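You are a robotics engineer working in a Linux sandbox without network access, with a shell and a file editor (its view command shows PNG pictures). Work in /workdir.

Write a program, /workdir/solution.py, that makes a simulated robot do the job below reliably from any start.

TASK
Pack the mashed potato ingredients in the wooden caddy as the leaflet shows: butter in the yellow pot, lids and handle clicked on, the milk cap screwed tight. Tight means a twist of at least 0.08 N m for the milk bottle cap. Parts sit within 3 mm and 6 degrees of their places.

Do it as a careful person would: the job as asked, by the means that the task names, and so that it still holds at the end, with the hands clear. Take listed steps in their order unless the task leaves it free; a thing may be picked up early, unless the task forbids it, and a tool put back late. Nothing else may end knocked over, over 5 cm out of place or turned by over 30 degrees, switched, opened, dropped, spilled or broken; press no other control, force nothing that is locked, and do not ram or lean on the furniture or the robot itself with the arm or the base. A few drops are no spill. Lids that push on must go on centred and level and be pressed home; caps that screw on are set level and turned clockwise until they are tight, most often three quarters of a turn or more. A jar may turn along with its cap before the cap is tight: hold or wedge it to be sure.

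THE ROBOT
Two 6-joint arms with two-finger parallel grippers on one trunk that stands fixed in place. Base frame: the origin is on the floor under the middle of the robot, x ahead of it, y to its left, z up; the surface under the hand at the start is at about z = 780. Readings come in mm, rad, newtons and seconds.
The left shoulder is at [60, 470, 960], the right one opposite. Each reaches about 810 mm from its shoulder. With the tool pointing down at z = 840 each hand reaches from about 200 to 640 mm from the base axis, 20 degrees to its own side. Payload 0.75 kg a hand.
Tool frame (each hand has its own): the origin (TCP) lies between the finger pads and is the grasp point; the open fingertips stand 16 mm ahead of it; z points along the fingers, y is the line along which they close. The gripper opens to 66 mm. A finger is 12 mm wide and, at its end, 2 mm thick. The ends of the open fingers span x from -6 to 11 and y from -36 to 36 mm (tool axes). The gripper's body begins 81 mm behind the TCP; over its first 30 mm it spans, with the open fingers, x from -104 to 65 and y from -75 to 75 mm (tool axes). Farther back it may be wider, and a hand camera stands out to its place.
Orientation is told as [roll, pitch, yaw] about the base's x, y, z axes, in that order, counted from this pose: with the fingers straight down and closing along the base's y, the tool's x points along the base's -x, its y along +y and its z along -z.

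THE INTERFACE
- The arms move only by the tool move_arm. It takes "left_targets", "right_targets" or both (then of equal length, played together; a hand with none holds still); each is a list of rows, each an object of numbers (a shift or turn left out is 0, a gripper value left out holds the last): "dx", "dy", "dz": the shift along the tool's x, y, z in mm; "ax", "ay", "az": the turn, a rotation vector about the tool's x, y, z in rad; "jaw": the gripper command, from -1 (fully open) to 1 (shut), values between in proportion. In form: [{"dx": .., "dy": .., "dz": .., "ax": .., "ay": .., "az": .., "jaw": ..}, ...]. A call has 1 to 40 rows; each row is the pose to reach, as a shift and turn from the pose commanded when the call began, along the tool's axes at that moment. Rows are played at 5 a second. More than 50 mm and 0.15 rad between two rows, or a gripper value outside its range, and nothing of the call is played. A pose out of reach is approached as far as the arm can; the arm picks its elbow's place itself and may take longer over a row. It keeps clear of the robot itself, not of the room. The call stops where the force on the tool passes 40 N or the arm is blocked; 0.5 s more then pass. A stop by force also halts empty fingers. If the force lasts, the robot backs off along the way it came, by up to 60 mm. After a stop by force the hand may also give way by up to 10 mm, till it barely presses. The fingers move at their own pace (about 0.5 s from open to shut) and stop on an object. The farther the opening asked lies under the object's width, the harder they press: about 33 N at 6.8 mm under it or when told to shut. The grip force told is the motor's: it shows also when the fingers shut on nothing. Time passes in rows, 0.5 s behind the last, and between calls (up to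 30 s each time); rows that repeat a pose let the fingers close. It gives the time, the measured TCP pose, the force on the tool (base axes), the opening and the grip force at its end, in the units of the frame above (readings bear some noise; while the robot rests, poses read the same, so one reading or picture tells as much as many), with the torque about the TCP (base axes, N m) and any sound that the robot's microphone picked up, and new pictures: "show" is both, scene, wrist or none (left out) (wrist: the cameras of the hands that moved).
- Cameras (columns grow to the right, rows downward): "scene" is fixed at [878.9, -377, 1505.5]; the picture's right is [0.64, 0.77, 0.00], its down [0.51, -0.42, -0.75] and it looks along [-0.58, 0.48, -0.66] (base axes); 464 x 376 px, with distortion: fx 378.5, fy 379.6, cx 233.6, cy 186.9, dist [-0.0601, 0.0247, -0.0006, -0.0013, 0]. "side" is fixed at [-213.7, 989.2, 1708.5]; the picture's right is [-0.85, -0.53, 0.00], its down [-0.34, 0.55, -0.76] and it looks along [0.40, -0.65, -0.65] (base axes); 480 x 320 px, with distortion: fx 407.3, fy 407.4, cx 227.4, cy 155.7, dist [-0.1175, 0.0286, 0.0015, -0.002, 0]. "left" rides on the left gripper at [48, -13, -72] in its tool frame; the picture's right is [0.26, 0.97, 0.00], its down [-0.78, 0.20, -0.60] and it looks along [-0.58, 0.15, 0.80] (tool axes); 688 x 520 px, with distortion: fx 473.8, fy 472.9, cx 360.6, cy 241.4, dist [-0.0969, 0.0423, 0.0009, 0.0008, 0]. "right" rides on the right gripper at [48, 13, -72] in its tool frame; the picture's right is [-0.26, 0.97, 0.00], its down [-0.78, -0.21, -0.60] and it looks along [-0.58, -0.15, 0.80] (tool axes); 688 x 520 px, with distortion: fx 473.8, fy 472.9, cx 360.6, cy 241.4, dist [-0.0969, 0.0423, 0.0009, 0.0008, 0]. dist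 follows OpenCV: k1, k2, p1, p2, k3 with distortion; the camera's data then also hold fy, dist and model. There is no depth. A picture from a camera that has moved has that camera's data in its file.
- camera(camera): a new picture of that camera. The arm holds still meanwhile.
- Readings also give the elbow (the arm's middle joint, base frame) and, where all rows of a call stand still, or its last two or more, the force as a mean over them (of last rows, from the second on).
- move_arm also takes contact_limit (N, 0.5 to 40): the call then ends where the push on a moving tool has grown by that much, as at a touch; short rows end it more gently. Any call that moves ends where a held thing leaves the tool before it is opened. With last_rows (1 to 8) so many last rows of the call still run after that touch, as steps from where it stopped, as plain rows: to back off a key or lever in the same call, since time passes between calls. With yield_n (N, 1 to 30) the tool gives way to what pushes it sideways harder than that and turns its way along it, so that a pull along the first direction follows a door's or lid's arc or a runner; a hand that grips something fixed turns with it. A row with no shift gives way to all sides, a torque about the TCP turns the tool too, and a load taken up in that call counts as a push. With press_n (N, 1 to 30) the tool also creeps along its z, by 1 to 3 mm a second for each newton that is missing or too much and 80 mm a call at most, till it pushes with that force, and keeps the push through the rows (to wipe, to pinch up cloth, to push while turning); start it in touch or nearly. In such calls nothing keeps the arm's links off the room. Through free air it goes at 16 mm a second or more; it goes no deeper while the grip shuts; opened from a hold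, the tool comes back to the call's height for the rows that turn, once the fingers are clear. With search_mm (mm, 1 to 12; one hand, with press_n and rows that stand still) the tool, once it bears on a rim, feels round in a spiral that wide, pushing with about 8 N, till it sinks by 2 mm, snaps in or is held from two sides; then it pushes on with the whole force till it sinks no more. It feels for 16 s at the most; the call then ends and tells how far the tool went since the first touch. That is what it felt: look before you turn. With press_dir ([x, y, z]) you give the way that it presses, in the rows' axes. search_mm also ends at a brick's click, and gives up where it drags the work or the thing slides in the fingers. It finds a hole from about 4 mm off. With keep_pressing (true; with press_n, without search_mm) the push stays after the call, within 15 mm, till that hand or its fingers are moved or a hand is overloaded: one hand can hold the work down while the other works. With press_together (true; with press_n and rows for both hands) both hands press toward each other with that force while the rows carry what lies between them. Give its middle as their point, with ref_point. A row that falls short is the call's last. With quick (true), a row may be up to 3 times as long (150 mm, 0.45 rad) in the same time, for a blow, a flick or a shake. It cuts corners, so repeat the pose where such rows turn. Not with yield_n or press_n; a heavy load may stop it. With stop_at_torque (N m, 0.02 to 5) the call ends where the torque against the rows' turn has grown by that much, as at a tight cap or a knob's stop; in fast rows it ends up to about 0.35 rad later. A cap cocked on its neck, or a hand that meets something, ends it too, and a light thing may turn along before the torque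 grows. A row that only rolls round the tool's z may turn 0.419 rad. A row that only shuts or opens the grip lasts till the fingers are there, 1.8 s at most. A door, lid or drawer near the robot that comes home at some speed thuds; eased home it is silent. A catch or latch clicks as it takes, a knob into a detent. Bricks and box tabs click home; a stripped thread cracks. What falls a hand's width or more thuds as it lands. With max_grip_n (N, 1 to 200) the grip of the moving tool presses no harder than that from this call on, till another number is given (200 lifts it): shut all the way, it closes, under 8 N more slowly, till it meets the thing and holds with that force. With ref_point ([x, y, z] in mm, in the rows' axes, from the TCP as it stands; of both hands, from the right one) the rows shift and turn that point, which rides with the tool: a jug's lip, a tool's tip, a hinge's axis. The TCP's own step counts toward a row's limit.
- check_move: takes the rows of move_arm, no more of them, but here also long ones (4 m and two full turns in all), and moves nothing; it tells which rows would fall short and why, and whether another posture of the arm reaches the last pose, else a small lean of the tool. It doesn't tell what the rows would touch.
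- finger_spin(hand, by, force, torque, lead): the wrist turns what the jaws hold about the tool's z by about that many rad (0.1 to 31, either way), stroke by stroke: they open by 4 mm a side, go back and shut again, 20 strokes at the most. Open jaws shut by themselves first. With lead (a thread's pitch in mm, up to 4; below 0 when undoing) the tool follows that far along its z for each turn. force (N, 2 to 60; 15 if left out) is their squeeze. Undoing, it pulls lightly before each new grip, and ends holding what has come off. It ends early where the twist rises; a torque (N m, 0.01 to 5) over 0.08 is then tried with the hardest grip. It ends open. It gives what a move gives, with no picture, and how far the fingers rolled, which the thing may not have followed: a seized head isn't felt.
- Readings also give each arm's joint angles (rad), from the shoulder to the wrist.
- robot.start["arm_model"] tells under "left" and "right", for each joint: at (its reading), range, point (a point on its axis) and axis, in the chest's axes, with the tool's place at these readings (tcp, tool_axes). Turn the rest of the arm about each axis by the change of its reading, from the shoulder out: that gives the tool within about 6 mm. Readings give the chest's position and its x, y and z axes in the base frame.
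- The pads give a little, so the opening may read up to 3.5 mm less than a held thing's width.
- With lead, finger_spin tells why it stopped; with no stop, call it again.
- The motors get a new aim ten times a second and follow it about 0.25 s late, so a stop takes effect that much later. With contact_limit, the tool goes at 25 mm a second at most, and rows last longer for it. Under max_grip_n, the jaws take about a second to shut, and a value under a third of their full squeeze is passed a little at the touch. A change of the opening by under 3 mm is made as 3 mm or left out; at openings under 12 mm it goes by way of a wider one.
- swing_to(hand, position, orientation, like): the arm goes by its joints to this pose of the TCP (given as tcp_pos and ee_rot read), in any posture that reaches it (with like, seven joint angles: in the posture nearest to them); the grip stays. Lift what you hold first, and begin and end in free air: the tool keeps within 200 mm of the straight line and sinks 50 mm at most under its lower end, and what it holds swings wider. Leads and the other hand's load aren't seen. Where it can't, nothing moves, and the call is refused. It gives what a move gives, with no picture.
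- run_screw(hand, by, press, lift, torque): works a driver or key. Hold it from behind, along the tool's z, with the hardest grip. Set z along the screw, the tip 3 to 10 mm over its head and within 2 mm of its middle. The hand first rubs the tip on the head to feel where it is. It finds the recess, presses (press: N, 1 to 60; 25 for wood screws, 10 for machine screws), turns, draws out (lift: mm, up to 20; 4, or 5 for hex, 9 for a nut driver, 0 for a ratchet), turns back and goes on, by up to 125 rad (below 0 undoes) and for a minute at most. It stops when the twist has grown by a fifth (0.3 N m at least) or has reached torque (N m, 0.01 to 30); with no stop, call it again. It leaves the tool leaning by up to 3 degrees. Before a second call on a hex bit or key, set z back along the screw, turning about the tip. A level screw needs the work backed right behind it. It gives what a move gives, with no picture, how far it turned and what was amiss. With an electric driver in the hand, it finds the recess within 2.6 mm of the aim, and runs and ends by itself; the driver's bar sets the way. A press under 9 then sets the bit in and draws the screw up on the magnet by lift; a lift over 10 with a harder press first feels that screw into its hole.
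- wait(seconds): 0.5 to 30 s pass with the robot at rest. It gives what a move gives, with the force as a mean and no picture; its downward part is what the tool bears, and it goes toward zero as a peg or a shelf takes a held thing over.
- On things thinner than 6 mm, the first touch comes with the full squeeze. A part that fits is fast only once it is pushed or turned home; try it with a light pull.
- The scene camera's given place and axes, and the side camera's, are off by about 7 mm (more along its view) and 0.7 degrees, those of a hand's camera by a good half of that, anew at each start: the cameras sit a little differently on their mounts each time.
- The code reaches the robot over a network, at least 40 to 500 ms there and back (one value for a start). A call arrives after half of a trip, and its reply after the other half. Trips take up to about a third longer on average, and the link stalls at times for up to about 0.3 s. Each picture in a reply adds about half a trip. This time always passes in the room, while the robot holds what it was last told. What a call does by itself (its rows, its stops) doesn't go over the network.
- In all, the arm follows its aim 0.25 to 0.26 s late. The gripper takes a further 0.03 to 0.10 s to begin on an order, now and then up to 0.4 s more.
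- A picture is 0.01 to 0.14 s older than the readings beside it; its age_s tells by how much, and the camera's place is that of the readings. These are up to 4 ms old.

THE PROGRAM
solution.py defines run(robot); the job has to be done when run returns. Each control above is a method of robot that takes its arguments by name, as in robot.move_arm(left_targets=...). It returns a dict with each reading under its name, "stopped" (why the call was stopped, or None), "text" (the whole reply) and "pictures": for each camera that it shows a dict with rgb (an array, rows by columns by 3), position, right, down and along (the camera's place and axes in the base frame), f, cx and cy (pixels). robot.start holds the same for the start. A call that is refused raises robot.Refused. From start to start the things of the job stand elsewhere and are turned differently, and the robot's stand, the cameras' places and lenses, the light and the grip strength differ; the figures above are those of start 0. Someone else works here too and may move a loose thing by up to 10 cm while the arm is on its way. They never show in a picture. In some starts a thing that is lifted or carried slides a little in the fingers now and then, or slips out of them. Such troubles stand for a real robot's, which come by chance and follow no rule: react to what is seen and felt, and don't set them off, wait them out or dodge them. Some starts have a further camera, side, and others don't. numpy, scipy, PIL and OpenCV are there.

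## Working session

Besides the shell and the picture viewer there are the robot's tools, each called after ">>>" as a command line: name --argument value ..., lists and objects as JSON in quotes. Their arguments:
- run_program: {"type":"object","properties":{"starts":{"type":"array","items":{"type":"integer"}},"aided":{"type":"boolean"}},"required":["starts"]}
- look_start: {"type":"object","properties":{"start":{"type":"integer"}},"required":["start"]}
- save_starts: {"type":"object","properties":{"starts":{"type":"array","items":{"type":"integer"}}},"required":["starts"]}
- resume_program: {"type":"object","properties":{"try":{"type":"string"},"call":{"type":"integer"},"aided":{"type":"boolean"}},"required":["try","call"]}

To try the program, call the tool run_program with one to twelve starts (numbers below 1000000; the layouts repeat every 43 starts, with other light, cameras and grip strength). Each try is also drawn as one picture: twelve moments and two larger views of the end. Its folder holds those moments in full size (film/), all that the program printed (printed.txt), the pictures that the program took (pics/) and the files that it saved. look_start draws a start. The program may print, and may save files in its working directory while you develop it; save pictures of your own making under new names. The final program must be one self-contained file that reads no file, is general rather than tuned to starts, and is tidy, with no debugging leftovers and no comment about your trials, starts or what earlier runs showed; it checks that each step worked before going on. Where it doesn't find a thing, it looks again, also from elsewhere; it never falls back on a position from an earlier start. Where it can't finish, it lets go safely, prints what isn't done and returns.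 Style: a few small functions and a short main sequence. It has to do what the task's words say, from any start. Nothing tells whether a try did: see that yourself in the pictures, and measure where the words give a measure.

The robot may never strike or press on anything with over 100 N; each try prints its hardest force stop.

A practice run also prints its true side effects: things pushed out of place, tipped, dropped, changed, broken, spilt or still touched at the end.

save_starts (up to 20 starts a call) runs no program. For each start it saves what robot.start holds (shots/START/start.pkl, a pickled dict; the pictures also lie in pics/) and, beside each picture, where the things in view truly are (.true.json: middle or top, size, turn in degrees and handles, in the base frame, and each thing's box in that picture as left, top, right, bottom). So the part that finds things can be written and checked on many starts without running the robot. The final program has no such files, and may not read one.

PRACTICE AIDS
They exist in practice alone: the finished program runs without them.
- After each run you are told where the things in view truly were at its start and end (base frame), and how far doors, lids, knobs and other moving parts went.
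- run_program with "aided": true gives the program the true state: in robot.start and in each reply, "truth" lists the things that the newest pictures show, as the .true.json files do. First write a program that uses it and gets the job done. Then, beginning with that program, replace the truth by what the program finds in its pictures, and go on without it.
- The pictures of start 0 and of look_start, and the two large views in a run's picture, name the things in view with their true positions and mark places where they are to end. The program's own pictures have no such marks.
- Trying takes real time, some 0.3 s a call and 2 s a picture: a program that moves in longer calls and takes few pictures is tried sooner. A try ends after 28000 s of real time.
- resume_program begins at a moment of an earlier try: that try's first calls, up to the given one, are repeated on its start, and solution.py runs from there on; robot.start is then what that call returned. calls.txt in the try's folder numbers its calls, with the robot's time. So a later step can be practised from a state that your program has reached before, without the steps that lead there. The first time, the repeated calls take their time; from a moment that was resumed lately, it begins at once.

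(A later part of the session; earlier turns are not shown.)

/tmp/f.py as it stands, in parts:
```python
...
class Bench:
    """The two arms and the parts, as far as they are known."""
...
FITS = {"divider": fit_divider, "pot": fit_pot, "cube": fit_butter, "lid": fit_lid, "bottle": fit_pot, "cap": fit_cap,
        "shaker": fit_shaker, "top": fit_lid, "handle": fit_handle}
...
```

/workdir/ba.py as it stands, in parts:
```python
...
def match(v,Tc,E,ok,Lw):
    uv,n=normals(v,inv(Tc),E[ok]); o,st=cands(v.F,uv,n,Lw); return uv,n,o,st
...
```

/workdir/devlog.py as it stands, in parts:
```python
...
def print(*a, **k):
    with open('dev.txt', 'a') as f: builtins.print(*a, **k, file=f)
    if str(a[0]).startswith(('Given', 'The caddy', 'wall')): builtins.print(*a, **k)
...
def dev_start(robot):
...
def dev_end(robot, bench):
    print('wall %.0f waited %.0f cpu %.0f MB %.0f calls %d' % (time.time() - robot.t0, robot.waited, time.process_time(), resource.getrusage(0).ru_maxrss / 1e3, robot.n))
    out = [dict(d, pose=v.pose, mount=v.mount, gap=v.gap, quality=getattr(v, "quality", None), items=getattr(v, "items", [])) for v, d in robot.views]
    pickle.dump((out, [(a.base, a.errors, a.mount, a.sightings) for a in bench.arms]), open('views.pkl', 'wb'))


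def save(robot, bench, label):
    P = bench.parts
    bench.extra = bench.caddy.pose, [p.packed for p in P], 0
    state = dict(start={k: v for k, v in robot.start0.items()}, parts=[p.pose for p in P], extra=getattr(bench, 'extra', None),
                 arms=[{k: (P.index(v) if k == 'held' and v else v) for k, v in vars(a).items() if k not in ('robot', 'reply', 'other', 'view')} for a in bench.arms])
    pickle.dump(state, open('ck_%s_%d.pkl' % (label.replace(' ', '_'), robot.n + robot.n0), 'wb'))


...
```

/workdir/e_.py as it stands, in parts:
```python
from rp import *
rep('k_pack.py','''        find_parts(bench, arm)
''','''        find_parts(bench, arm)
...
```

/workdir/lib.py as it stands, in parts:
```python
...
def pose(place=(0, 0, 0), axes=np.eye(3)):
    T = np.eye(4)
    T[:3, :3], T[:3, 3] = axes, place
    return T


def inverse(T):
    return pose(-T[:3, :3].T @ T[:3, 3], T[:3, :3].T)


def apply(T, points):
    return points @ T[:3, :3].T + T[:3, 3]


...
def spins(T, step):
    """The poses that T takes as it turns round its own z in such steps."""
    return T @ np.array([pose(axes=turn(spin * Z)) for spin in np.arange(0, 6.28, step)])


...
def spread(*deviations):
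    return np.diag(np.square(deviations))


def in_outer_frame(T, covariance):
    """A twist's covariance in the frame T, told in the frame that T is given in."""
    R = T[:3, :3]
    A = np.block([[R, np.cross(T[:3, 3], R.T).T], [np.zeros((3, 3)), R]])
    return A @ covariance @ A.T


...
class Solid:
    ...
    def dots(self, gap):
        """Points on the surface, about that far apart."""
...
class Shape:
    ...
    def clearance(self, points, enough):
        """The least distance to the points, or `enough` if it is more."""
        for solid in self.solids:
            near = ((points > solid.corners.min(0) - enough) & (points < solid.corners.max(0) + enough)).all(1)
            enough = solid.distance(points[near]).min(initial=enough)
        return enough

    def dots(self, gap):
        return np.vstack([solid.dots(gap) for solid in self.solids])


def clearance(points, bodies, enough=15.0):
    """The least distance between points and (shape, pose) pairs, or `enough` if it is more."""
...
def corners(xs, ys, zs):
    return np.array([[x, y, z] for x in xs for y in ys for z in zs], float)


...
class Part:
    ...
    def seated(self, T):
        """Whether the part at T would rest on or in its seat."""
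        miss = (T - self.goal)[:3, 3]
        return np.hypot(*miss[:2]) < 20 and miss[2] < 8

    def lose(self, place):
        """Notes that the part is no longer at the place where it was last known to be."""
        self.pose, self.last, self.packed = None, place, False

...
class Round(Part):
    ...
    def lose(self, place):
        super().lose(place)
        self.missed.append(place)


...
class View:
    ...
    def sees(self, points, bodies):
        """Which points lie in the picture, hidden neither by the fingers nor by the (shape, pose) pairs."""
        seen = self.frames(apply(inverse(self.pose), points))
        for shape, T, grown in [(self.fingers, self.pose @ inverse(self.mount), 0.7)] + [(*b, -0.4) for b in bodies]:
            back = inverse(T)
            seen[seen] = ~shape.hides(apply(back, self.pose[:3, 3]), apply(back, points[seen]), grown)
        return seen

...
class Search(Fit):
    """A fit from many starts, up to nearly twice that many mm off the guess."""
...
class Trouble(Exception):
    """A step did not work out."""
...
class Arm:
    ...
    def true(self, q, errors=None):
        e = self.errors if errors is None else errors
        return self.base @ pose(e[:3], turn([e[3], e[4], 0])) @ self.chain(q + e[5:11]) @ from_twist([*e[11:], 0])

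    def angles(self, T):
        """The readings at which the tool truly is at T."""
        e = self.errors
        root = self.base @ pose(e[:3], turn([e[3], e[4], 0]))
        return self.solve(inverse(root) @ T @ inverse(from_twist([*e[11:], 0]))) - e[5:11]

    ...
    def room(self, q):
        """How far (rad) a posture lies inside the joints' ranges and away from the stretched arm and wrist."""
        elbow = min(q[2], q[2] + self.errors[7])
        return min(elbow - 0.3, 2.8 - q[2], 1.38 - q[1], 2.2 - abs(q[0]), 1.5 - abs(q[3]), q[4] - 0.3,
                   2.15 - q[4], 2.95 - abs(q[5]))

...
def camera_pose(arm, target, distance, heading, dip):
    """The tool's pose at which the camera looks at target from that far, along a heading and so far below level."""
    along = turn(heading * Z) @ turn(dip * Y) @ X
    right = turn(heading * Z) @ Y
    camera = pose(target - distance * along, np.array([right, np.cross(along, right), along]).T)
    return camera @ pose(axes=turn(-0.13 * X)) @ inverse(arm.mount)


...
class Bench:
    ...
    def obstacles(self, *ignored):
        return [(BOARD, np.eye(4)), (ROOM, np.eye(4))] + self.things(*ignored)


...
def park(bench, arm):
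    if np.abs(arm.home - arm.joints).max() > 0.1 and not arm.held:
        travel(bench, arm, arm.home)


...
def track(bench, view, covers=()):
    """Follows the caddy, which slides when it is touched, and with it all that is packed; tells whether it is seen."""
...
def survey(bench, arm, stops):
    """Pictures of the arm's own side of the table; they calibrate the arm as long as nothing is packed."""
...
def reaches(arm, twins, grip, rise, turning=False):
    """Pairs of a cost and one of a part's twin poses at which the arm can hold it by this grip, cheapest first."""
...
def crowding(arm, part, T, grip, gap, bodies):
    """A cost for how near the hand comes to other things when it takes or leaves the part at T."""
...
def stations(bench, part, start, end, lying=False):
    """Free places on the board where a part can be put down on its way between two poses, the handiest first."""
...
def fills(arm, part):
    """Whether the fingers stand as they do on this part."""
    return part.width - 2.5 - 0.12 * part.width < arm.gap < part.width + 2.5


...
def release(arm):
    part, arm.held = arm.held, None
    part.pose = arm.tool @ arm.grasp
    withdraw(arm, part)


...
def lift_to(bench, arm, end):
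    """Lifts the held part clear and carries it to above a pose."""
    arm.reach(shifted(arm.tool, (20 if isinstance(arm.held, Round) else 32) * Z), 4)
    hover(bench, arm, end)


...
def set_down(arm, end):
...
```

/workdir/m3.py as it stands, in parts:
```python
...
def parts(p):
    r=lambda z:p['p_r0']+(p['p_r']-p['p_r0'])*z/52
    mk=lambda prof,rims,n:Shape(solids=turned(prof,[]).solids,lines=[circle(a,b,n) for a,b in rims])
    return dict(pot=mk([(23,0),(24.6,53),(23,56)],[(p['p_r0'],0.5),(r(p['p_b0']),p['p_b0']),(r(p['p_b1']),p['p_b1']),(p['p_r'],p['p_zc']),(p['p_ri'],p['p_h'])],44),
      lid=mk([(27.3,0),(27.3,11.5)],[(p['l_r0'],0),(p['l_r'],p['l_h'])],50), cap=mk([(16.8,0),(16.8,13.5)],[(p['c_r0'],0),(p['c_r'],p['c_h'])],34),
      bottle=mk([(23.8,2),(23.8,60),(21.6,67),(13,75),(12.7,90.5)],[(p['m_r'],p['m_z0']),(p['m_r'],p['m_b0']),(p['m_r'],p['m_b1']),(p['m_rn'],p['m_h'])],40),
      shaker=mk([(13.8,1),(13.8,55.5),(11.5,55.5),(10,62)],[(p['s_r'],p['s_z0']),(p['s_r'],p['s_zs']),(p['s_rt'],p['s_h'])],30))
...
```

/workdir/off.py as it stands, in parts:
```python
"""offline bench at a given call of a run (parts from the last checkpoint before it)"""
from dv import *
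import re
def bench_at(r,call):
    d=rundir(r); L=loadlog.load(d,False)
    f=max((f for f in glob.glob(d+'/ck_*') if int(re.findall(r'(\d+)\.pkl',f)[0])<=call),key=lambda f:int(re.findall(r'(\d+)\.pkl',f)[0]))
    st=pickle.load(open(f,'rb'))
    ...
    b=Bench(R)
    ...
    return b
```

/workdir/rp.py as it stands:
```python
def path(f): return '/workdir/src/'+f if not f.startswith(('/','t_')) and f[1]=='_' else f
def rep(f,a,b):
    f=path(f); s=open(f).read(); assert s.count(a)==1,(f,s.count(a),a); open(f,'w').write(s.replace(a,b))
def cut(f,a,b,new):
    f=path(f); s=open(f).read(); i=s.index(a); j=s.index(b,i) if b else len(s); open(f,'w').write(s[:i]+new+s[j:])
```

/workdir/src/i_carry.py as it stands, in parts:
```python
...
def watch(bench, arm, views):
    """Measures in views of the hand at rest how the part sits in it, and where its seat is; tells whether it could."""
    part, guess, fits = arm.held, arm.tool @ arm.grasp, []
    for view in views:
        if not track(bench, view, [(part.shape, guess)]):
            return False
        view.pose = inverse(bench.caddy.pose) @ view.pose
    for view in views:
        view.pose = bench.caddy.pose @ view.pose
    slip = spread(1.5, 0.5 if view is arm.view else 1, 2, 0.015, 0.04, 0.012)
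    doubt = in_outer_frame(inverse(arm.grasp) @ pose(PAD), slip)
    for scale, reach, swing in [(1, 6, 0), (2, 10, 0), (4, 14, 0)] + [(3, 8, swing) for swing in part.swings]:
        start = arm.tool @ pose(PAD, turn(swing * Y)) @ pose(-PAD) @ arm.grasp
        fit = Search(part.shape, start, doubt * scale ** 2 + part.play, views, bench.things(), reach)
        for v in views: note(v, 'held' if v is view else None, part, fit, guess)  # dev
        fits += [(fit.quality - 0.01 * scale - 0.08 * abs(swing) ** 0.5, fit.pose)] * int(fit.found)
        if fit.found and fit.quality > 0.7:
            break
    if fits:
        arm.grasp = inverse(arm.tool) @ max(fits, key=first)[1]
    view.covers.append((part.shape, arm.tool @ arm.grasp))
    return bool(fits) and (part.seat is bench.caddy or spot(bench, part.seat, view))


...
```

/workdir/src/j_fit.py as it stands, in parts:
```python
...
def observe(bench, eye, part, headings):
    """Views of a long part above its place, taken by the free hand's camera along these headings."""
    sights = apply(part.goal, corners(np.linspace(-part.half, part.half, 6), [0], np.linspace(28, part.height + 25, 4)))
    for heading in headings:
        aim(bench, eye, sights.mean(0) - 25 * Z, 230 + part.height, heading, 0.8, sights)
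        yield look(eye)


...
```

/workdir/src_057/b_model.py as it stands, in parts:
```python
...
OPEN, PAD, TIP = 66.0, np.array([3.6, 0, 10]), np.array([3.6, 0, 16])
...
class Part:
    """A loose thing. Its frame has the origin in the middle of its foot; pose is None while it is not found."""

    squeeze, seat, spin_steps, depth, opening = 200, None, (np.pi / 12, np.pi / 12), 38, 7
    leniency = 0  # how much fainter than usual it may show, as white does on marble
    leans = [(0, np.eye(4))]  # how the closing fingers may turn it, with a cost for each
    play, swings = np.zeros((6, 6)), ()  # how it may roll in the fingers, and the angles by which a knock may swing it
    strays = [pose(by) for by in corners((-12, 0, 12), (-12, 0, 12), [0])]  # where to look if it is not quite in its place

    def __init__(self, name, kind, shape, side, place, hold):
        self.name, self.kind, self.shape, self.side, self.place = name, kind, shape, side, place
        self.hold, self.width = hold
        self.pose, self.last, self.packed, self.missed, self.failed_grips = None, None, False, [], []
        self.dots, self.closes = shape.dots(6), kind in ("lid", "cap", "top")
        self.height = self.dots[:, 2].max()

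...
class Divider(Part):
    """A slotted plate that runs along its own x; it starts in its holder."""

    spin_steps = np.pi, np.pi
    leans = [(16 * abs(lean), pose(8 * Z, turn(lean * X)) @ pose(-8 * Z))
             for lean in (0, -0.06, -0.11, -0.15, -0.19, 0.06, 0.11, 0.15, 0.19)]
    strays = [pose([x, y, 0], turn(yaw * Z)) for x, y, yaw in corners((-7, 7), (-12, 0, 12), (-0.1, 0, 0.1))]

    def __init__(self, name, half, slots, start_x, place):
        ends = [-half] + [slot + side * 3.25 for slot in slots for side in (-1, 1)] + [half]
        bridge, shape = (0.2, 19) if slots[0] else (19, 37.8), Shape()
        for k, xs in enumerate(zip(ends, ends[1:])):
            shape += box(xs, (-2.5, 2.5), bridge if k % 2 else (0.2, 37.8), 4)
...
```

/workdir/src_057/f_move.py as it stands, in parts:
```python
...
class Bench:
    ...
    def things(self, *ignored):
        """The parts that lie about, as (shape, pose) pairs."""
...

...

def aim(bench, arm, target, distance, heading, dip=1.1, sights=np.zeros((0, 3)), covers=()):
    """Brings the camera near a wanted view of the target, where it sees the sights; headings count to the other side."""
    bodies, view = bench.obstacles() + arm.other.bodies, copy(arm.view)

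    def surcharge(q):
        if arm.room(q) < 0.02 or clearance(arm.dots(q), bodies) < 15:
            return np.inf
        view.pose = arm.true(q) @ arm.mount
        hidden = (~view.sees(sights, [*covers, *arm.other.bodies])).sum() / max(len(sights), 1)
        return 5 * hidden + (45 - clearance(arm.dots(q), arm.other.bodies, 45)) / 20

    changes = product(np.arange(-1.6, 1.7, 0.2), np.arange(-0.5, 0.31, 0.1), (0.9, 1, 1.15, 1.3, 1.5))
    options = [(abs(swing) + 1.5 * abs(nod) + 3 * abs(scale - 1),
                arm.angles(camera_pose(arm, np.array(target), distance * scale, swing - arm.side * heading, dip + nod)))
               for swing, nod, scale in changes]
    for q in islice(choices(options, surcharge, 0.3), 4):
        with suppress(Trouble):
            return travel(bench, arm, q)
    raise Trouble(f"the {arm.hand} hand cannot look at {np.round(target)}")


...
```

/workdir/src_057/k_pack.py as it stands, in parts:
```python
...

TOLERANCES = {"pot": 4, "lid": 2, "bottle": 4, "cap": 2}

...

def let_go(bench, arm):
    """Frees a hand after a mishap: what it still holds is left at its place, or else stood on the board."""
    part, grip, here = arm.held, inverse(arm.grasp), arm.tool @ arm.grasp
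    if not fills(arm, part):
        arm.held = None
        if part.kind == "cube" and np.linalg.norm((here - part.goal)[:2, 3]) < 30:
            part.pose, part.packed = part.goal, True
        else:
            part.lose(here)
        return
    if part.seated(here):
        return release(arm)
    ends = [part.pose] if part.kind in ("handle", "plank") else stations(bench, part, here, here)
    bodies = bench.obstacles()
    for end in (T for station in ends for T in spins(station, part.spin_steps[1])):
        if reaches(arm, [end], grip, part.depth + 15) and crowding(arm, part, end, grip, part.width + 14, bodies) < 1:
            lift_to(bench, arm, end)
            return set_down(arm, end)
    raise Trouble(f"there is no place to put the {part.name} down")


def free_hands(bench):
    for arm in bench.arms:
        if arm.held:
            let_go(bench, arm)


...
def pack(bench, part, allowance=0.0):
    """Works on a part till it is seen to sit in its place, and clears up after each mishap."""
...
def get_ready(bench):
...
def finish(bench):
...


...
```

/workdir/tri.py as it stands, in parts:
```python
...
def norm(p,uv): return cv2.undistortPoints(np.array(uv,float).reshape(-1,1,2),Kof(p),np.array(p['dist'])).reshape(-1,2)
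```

View /workdir/v/a.png

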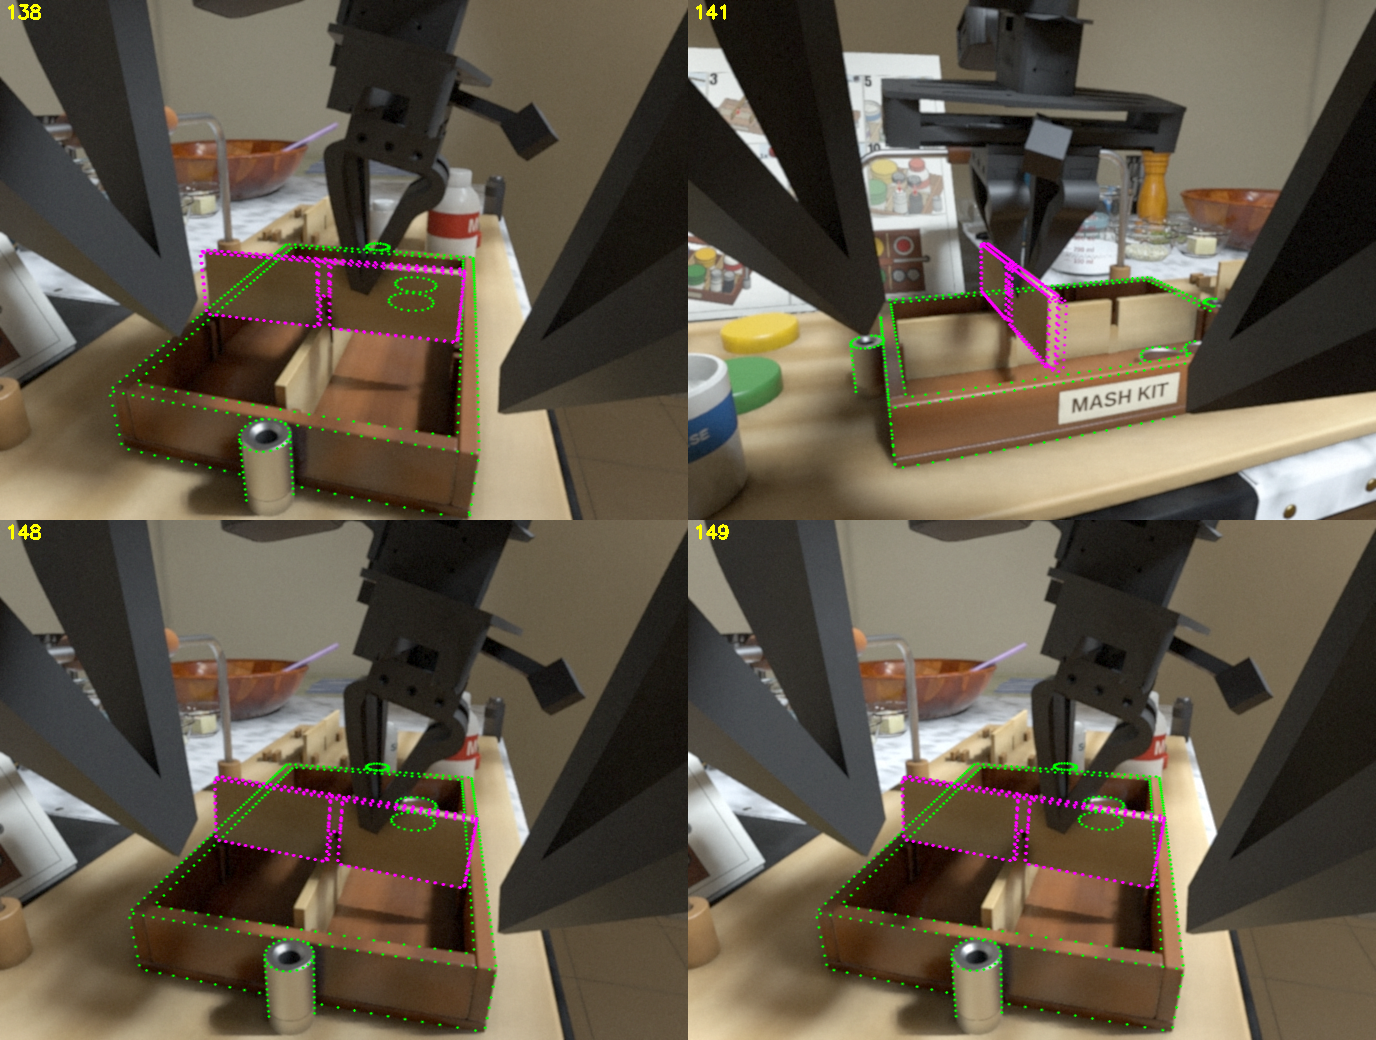

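```bash
cd /workdir && cat > ob.py <<'E'
from off import *
import sys
r=sys.argv[1]
for call in map(int,sys.argv[2:]):
    b=bench_at(r,call); eye,arm=b.arms
    o=[o for o in b.views if o['call']>=call][0]
    b.caddy.pose=[T for n,T in o['items'] if n=='caddy'][-1]
    name,T=[(n,T) for n,T in o['items'] if n!='caddy'][-1]
    part=[p for p in b.parts if p.name==name][0]; arm.held=part; arm.grasp=inverse(arm.tool)@T
    sights = apply(part.goal, corners(np.linspace(-part.half, part.half, 6), [0], np.linspace(28, part.height + 25, 4)))
    bodies, view = b.obstacles() + eye.other.bodies, copy(eye.view)
    print(call,name)
    for head in np.arange(-0.7,1.8,0.2):
        best=(np.inf,)
        for nod,scale in product(np.arange(-0.5, 0.31, 0.1), (0.9, 1, 1.15, 1.3, 1.5)):
            q=eye.angles(camera_pose(eye, sights.mean(0)-25*Z, (230+part.height)*scale, -eye.side*head, 0.8+nod))
            if eye.room(q)<0.02 or clearance(eye.dots(q),bodies)<15: continue
            view.pose=eye.true(q)@eye.mount
            hid=(~view.sees(sights,eye.other.bodies)).mean(); c=(45-clearance(eye.dots(q),eye.other.bodies,45))/20
            best=min(best,(1.5*abs(nod)+3*abs(scale-1)+5*hid+c,nod,scale,hid,c))
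        print('  head %.1f'%head,np.round(best,2))
E
python3 ob.py 061_start1005 148 175
```

```text
148 left short divider
  head -0.7 [inf]
  head -0.5 [inf]
  head -0.3 [inf]
  head -0.1 [ 3.29 -0.5   1.5   0.21  0.  ]
  head 0.1 [ 2.48 -0.5   1.3   0.17  0.  ]
  head 0.3 [ 2.45 -0.5   1.15  0.25  0.  ]
  head 0.5 [ 1.82 -0.5   1.15  0.12  0.  ]
  head 0.7 [ 1.77 -0.3   1.3   0.08  0.  ]
  head 0.9 [ 1.68 -0.3   1.15  0.08  0.37]
  head 1.1 [ 1.07 -0.4   1.    0.08  0.05]
  head 1.3 [ 0.87 -0.3   1.    0.08  0.  ]
  head 1.5 [ 1.17 -0.2   1.15  0.08  0.  ]
  head 1.7 [ 1.02 -0.1   1.15  0.08  0.  ]
175 left short divider
  head -0.7 [inf]
  head -0.5 [inf]
  head -0.3 [inf]
  head -0.1 [ 1.9  -0.5   1.3   0.    0.25]
  head 0.1 [ 2.3  -0.5   1.15  0.21  0.05]
  head 0.3 [ 1.82 -0.5   1.15  0.12  0.  ]
  head 0.5 [ 1.62 -0.5   1.15  0.08  0.  ]
  head 0.7 [ 1.47 -0.4   1.15  0.08  0.  ]
  head 0.9 [ 1.32 -0.3   1.15  0.08  0.  ]
  head 1.1 [ 0.87 -0.3   1.    0.08  0.  ]
  head 1.3 [ 0.83 -0.2   1.    0.08  0.11]
  head 1.5 [ 1.02 -0.1   1.15  0.08  0.  ]
  head 1.7 [ 0.92 -0.2   1.    0.12  0.  ]
```

```bash
cd /workdir && cp -r src src_060 && python3 - <<'E'
from rp import *
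rep('f_move.py','''def aim(bench, arm, target, distance, heading, dip=1.1, sights=np.zeros((0, 3)), covers=()):''',
'''def aim(bench, arm, target, distance, heading, dip=1.1, sights=np.zeros((0, 3)), covers=(), firmness=1):''')
rep('f_move.py','''    options = [(abs(swing) + 1.5 * abs(nod)''','''    options = [(firmness * abs(swing) + 1.5 * abs(nod)''')
rep('j_fit.py','''heading, 0.8, sights)''','''heading, 0.8, sights, firmness=2.5)''')
rep('i_carry.py','''    slip = spread(1.5, 0.5 if view is arm.view else 1, 2, 0.015, 0.04, 0.012)
    doubt = in_outer_frame(inverse(arm.grasp) @ pose(PAD), slip)
''','''    slip = np.array([1.5, 0.5 if view is arm.view else 1, 2, 0.015, 0.04, 0.012])
''')
rep('i_carry.py','''        fit = Search(part.shape, start, doubt * scale ** 2 + part.play, views, bench.things(), reach)
''','''        doubt = in_outer_frame(inverse(arm.grasp) @ pose(PAD), spread(*slip * np.where(part.slides, scale, 1)))
        fit = Search(part.shape, start, doubt + part.play, views, bench.things(), reach)
''')
rep('b_model.py','''    strays = [pose(by) for by in corners((-12, 0, 12), (-12, 0, 12), [0])]''','''    slides = [True] * 6  # along and round which of the tool's axes it may slide far in the fingers
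    strays = [pose(by) for by in corners((-12, 0, 12), (-12, 0, 12), [0])]''')
rep('b_model.py','''    spin_steps = np.pi, np.pi
    leans = [(16''','''    spin_steps, slides = (np.pi, np.pi), [True, False] * 3
    leans = [(16''')
E
grep -n "slides" src/*.py
```

```text
src/b_model.py:76:    slides = [True] * 6  # along and round which of the tool's axes it may slide far in the fingers
src/b_model.py:153:    spin_steps, slides = (np.pi, np.pi), [True, False] * 3
src/f_move.py:138:    """Follows the caddy, which slides when it is touched, and with it all that is packed; tells whether it is seen."""
src/i_carry.py:178:        doubt = in_outer_frame(inverse(arm.grasp) @ pose(PAD), spread(*slip * np.where(part.slides, scale, 1)))
```

```bash
cd /workdir && python3 - <<'E'
from rp import *
rep('k_pack.py','''def let_go(bench, arm):
    """Frees a hand after a mishap: what it still holds is left at its place, or else stood on the board."""
''','''def look_over(bench, arm):
    """Sees with a free hand where the caddy stands."""
    with suppress(Trouble):
        track(bench, *survey(bench, arm, [(bench.caddy.pose[:2, 3] * [1, arm.side], 340, 0.7)]))


def put_aside(bench, arm):
    """Stands the held part on a free place of the board; where it meets something on the way down, it is left there."""
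    part, grip, here = arm.held, inverse(arm.grasp), arm.tool @ arm.grasp
    if not arm.other.held:
        look_over(bench, arm.other)
        park(bench, arm.other)
    ends = [part.pose] if part.kind in ("handle", "plank") else stations(bench, part, here, here)
    bodies = bench.obstacles()
    for end in (T for station in ends for T in spins(station, part.spin_steps[1])):
        if reaches(arm, [end], grip, part.depth + 15) and crowding(arm, part, end, grip, part.width + 14, bodies) < 1:
            lift_to(bench, arm, end)
            try:
                return set_down(arm, end)
            finally:
                if arm.held:
                    release(arm)
    raise Trouble(f"there is no place to put the {part.name} down")


def let_go(bench, arm):
    """Frees a hand after a mishap: what it still holds is left at its place, or else put aside."""
''')
cut('k_pack.py','''    part, grip, here = arm.held, inverse(arm.grasp), arm.tool @ arm.grasp
    if not fills(arm, part):''','def free_hands','''    part, here = arm.held, arm.tool @ arm.grasp
    if fills(arm, part):
        return release(arm) if part.seated(here) else put_aside(bench, arm)
    arm.held = None
    if part.kind == "cube" and np.linalg.norm((here - part.goal)[:2, 3]) < 30:
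        part.pose, part.packed = part.goal, True
    else:
        part.lose(here)


''')
rep('k_pack.py','''        free_hands(bench)
        track(bench, *survey(bench, arm, [(bench.caddy.pose[:2, 3] * [1, arm.side], 340, 0.7)]))
''','''        free_hands(bench)
        look_over(bench, arm)
''')
E
sed -n '/^def look_over/,/^def pack/p' src/k_pack.py
python3 - <<'E'
import glob,re,collections,numpy as np
first=collections.defaultdict(list); last=collections.defaultdict(list); after=[]
for f in sorted(glob.glob('/workdir/runs/05[567]*/dev.txt')):
    S=collections.defaultdict(list)
    for l in open(f):
        m=re.match(r'    off ([a-z ]*(lid|cap)) \[(\S+) (\S+) ',l)
        if m: S[m.group(1)].append(np.hypot(float(m.group(3)),float(m.group(4))))
    for k,v in S.items():
        first[k[-3:]].append(v[0]); last[k[-3:]].append(v[-1])
        after+=[(round(a,1),round(b,1)) for a,b in zip(v,v[1:]) if a>2.1]
for k in first: print(k,'first',np.round(np.percentile(first[k],[25,50,75,90,97,100]),1),'last',np.round(np.percentile(last[k],[25,50,75,90,97,100]),1))
print(after)
E
```

```text
def look_over(bench, arm):
    """Sees with a free hand where the caddy stands."""
    with suppress(Trouble):
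        track(bench, *survey(bench, arm, [(bench.caddy.pose[:2, 3] * [1, arm.side], 340, 0.7)]))


def put_aside(bench, arm):
    """Stands the held part on a free place of the board; where it meets something on the way down, it is left there."""
    part, grip, here = arm.held, inverse(arm.grasp), arm.tool @ arm.grasp
    if not arm.other.held:
        look_over(bench, arm.other)
        park(bench, arm.other)
    ends = [part.pose] if part.kind in ("handle", "plank") else stations(bench, part, here, here)
    bodies = bench.obstacles()
    for end in (T for station in ends for T in spins(station, part.spin_steps[1])):
        if reaches(arm, [end], grip, part.depth + 15) and crowding(arm, part, end, grip, part.width + 14, bodies) < 1:
            lift_to(bench, arm, end)
            try:
                return set_down(arm, end)
            finally:
                if arm.held:
                    release(arm)
    raise Trouble(f"there is no place to put the {part.name} down")


def let_go(bench, arm):
    """Frees a hand after a mishap: what it still holds is left at its place, or else put aside."""
    part, here = arm.held, arm.tool @ arm.grasp
    if fills(arm, part):
        return release(arm) if part.seated(here) else put_aside(bench, arm)
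    arm.held = None
    if part.kind == "cube" and np.linalg.norm((here - part.goal)[:2, 3]) < 30:
        part.pose, part.packed = part.goal, True
    else:
        part.lose(here)


def free_hands(bench):
    for arm in bench.arms:
        if arm.held:
            let_go(bench, arm)


def recover(bench, arm):
    """Frees the hands after a mishap and sees where the caddy stands."""
    with suppress(Trouble):
        free_hands(bench)
        look_over(bench, arm)


def pack(bench, part, allowance=0.0):
lid first [0.6 0.9 1.2 1.6 2.1 3. ] last [0.5 0.9 1.2 1.5 1.9 2.3]
cap first [0.9 1.6 2.3 3.1 6.4 7.4] last [0.8 1.  1.4 1.7 1.8 2. ]
[(np.float64(2.3), np.float64(0.3)), (np.float64(2.1), np.float64(0.7)), (np.float64(2.5), np.float64(1.0)), (np.float64(3.0), np.float64(0.4)), (np.float64(2.2), np.float64(1.1)), (np.float64(2.2), np.float64(1.4)), (np.float64(2.3), np.float64(0.5)), (np.float64(2.4), np.float64(1.0)), (np.float64(2.2), np.float64(1.0)), (np.float64(2.4), np.float64(0.8)), (np.float64(2.4), np.float64(0.1)), (np.float64(2.7), np.float64(0.3)), (np.float64(7.4), np.float64(0.9)), (np.float64(2.9), np.float64(1.1)), (np.float64(6.5), np.float64(0.2)), (np.float64(5.7), np.float64(0.4)), (np.float64(2.5), np.float64(0.3)), (np.float64(2.3), np.float64(0.2)), (np.float64(3.3), np.float64(0.8)), (np.float64(2.7), np.float64(0.8))]
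```

```bash
cd /workdir && python3 - <<'E'
from rp import *
rep('k_pack.py','''TOLERANCES = {"pot": 4, "lid": 2, "bottle": 4, "cap": 2}''','''TOLERANCES = {"pot": 4, "lid": 1.6, "bottle": 4, "cap": 1.4}''')
E
cat > t_i.py <<'E'


WALL = 3300


def run(robot):
    robot = dev_start(robot); bench = Bench(robot)
    victim = bench.parts[2 + int(robot.start['left_tcp_pos'][0] * 10) % 2]
    def spoil(fit):
        def once(bench, arm, part):
            if part is victim and not hasattr(part, 'spoilt'):
                part.spoilt = True
                raise Trouble('test')
            fit(bench, arm, part)
        return once
    for k in FITS: FITS[k] = spoil(FITS[k])
    try:
        get_ready(bench)
        for part in bench.parts[:max(3, bench.parts.index(victim) + 1)]:
            save(robot, bench, part.name)
            pack(bench, part)
        print("The caddy has its dividers.")
    except Trouble as t:
        print("Given up", t)
    finally:
        finish(bench)
        dev_end(robot, bench)
E
./build.sh t_i.py; ./final.sh /tmp/f.py
```

```text
2247 solution.py
unused ['run']
undefined []
2058 lines, longest 124
217 [(28, 'route'), (25, 'spot'), (25, 'rests'), (21, 'watch'), (21, 'slot_in')]
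```

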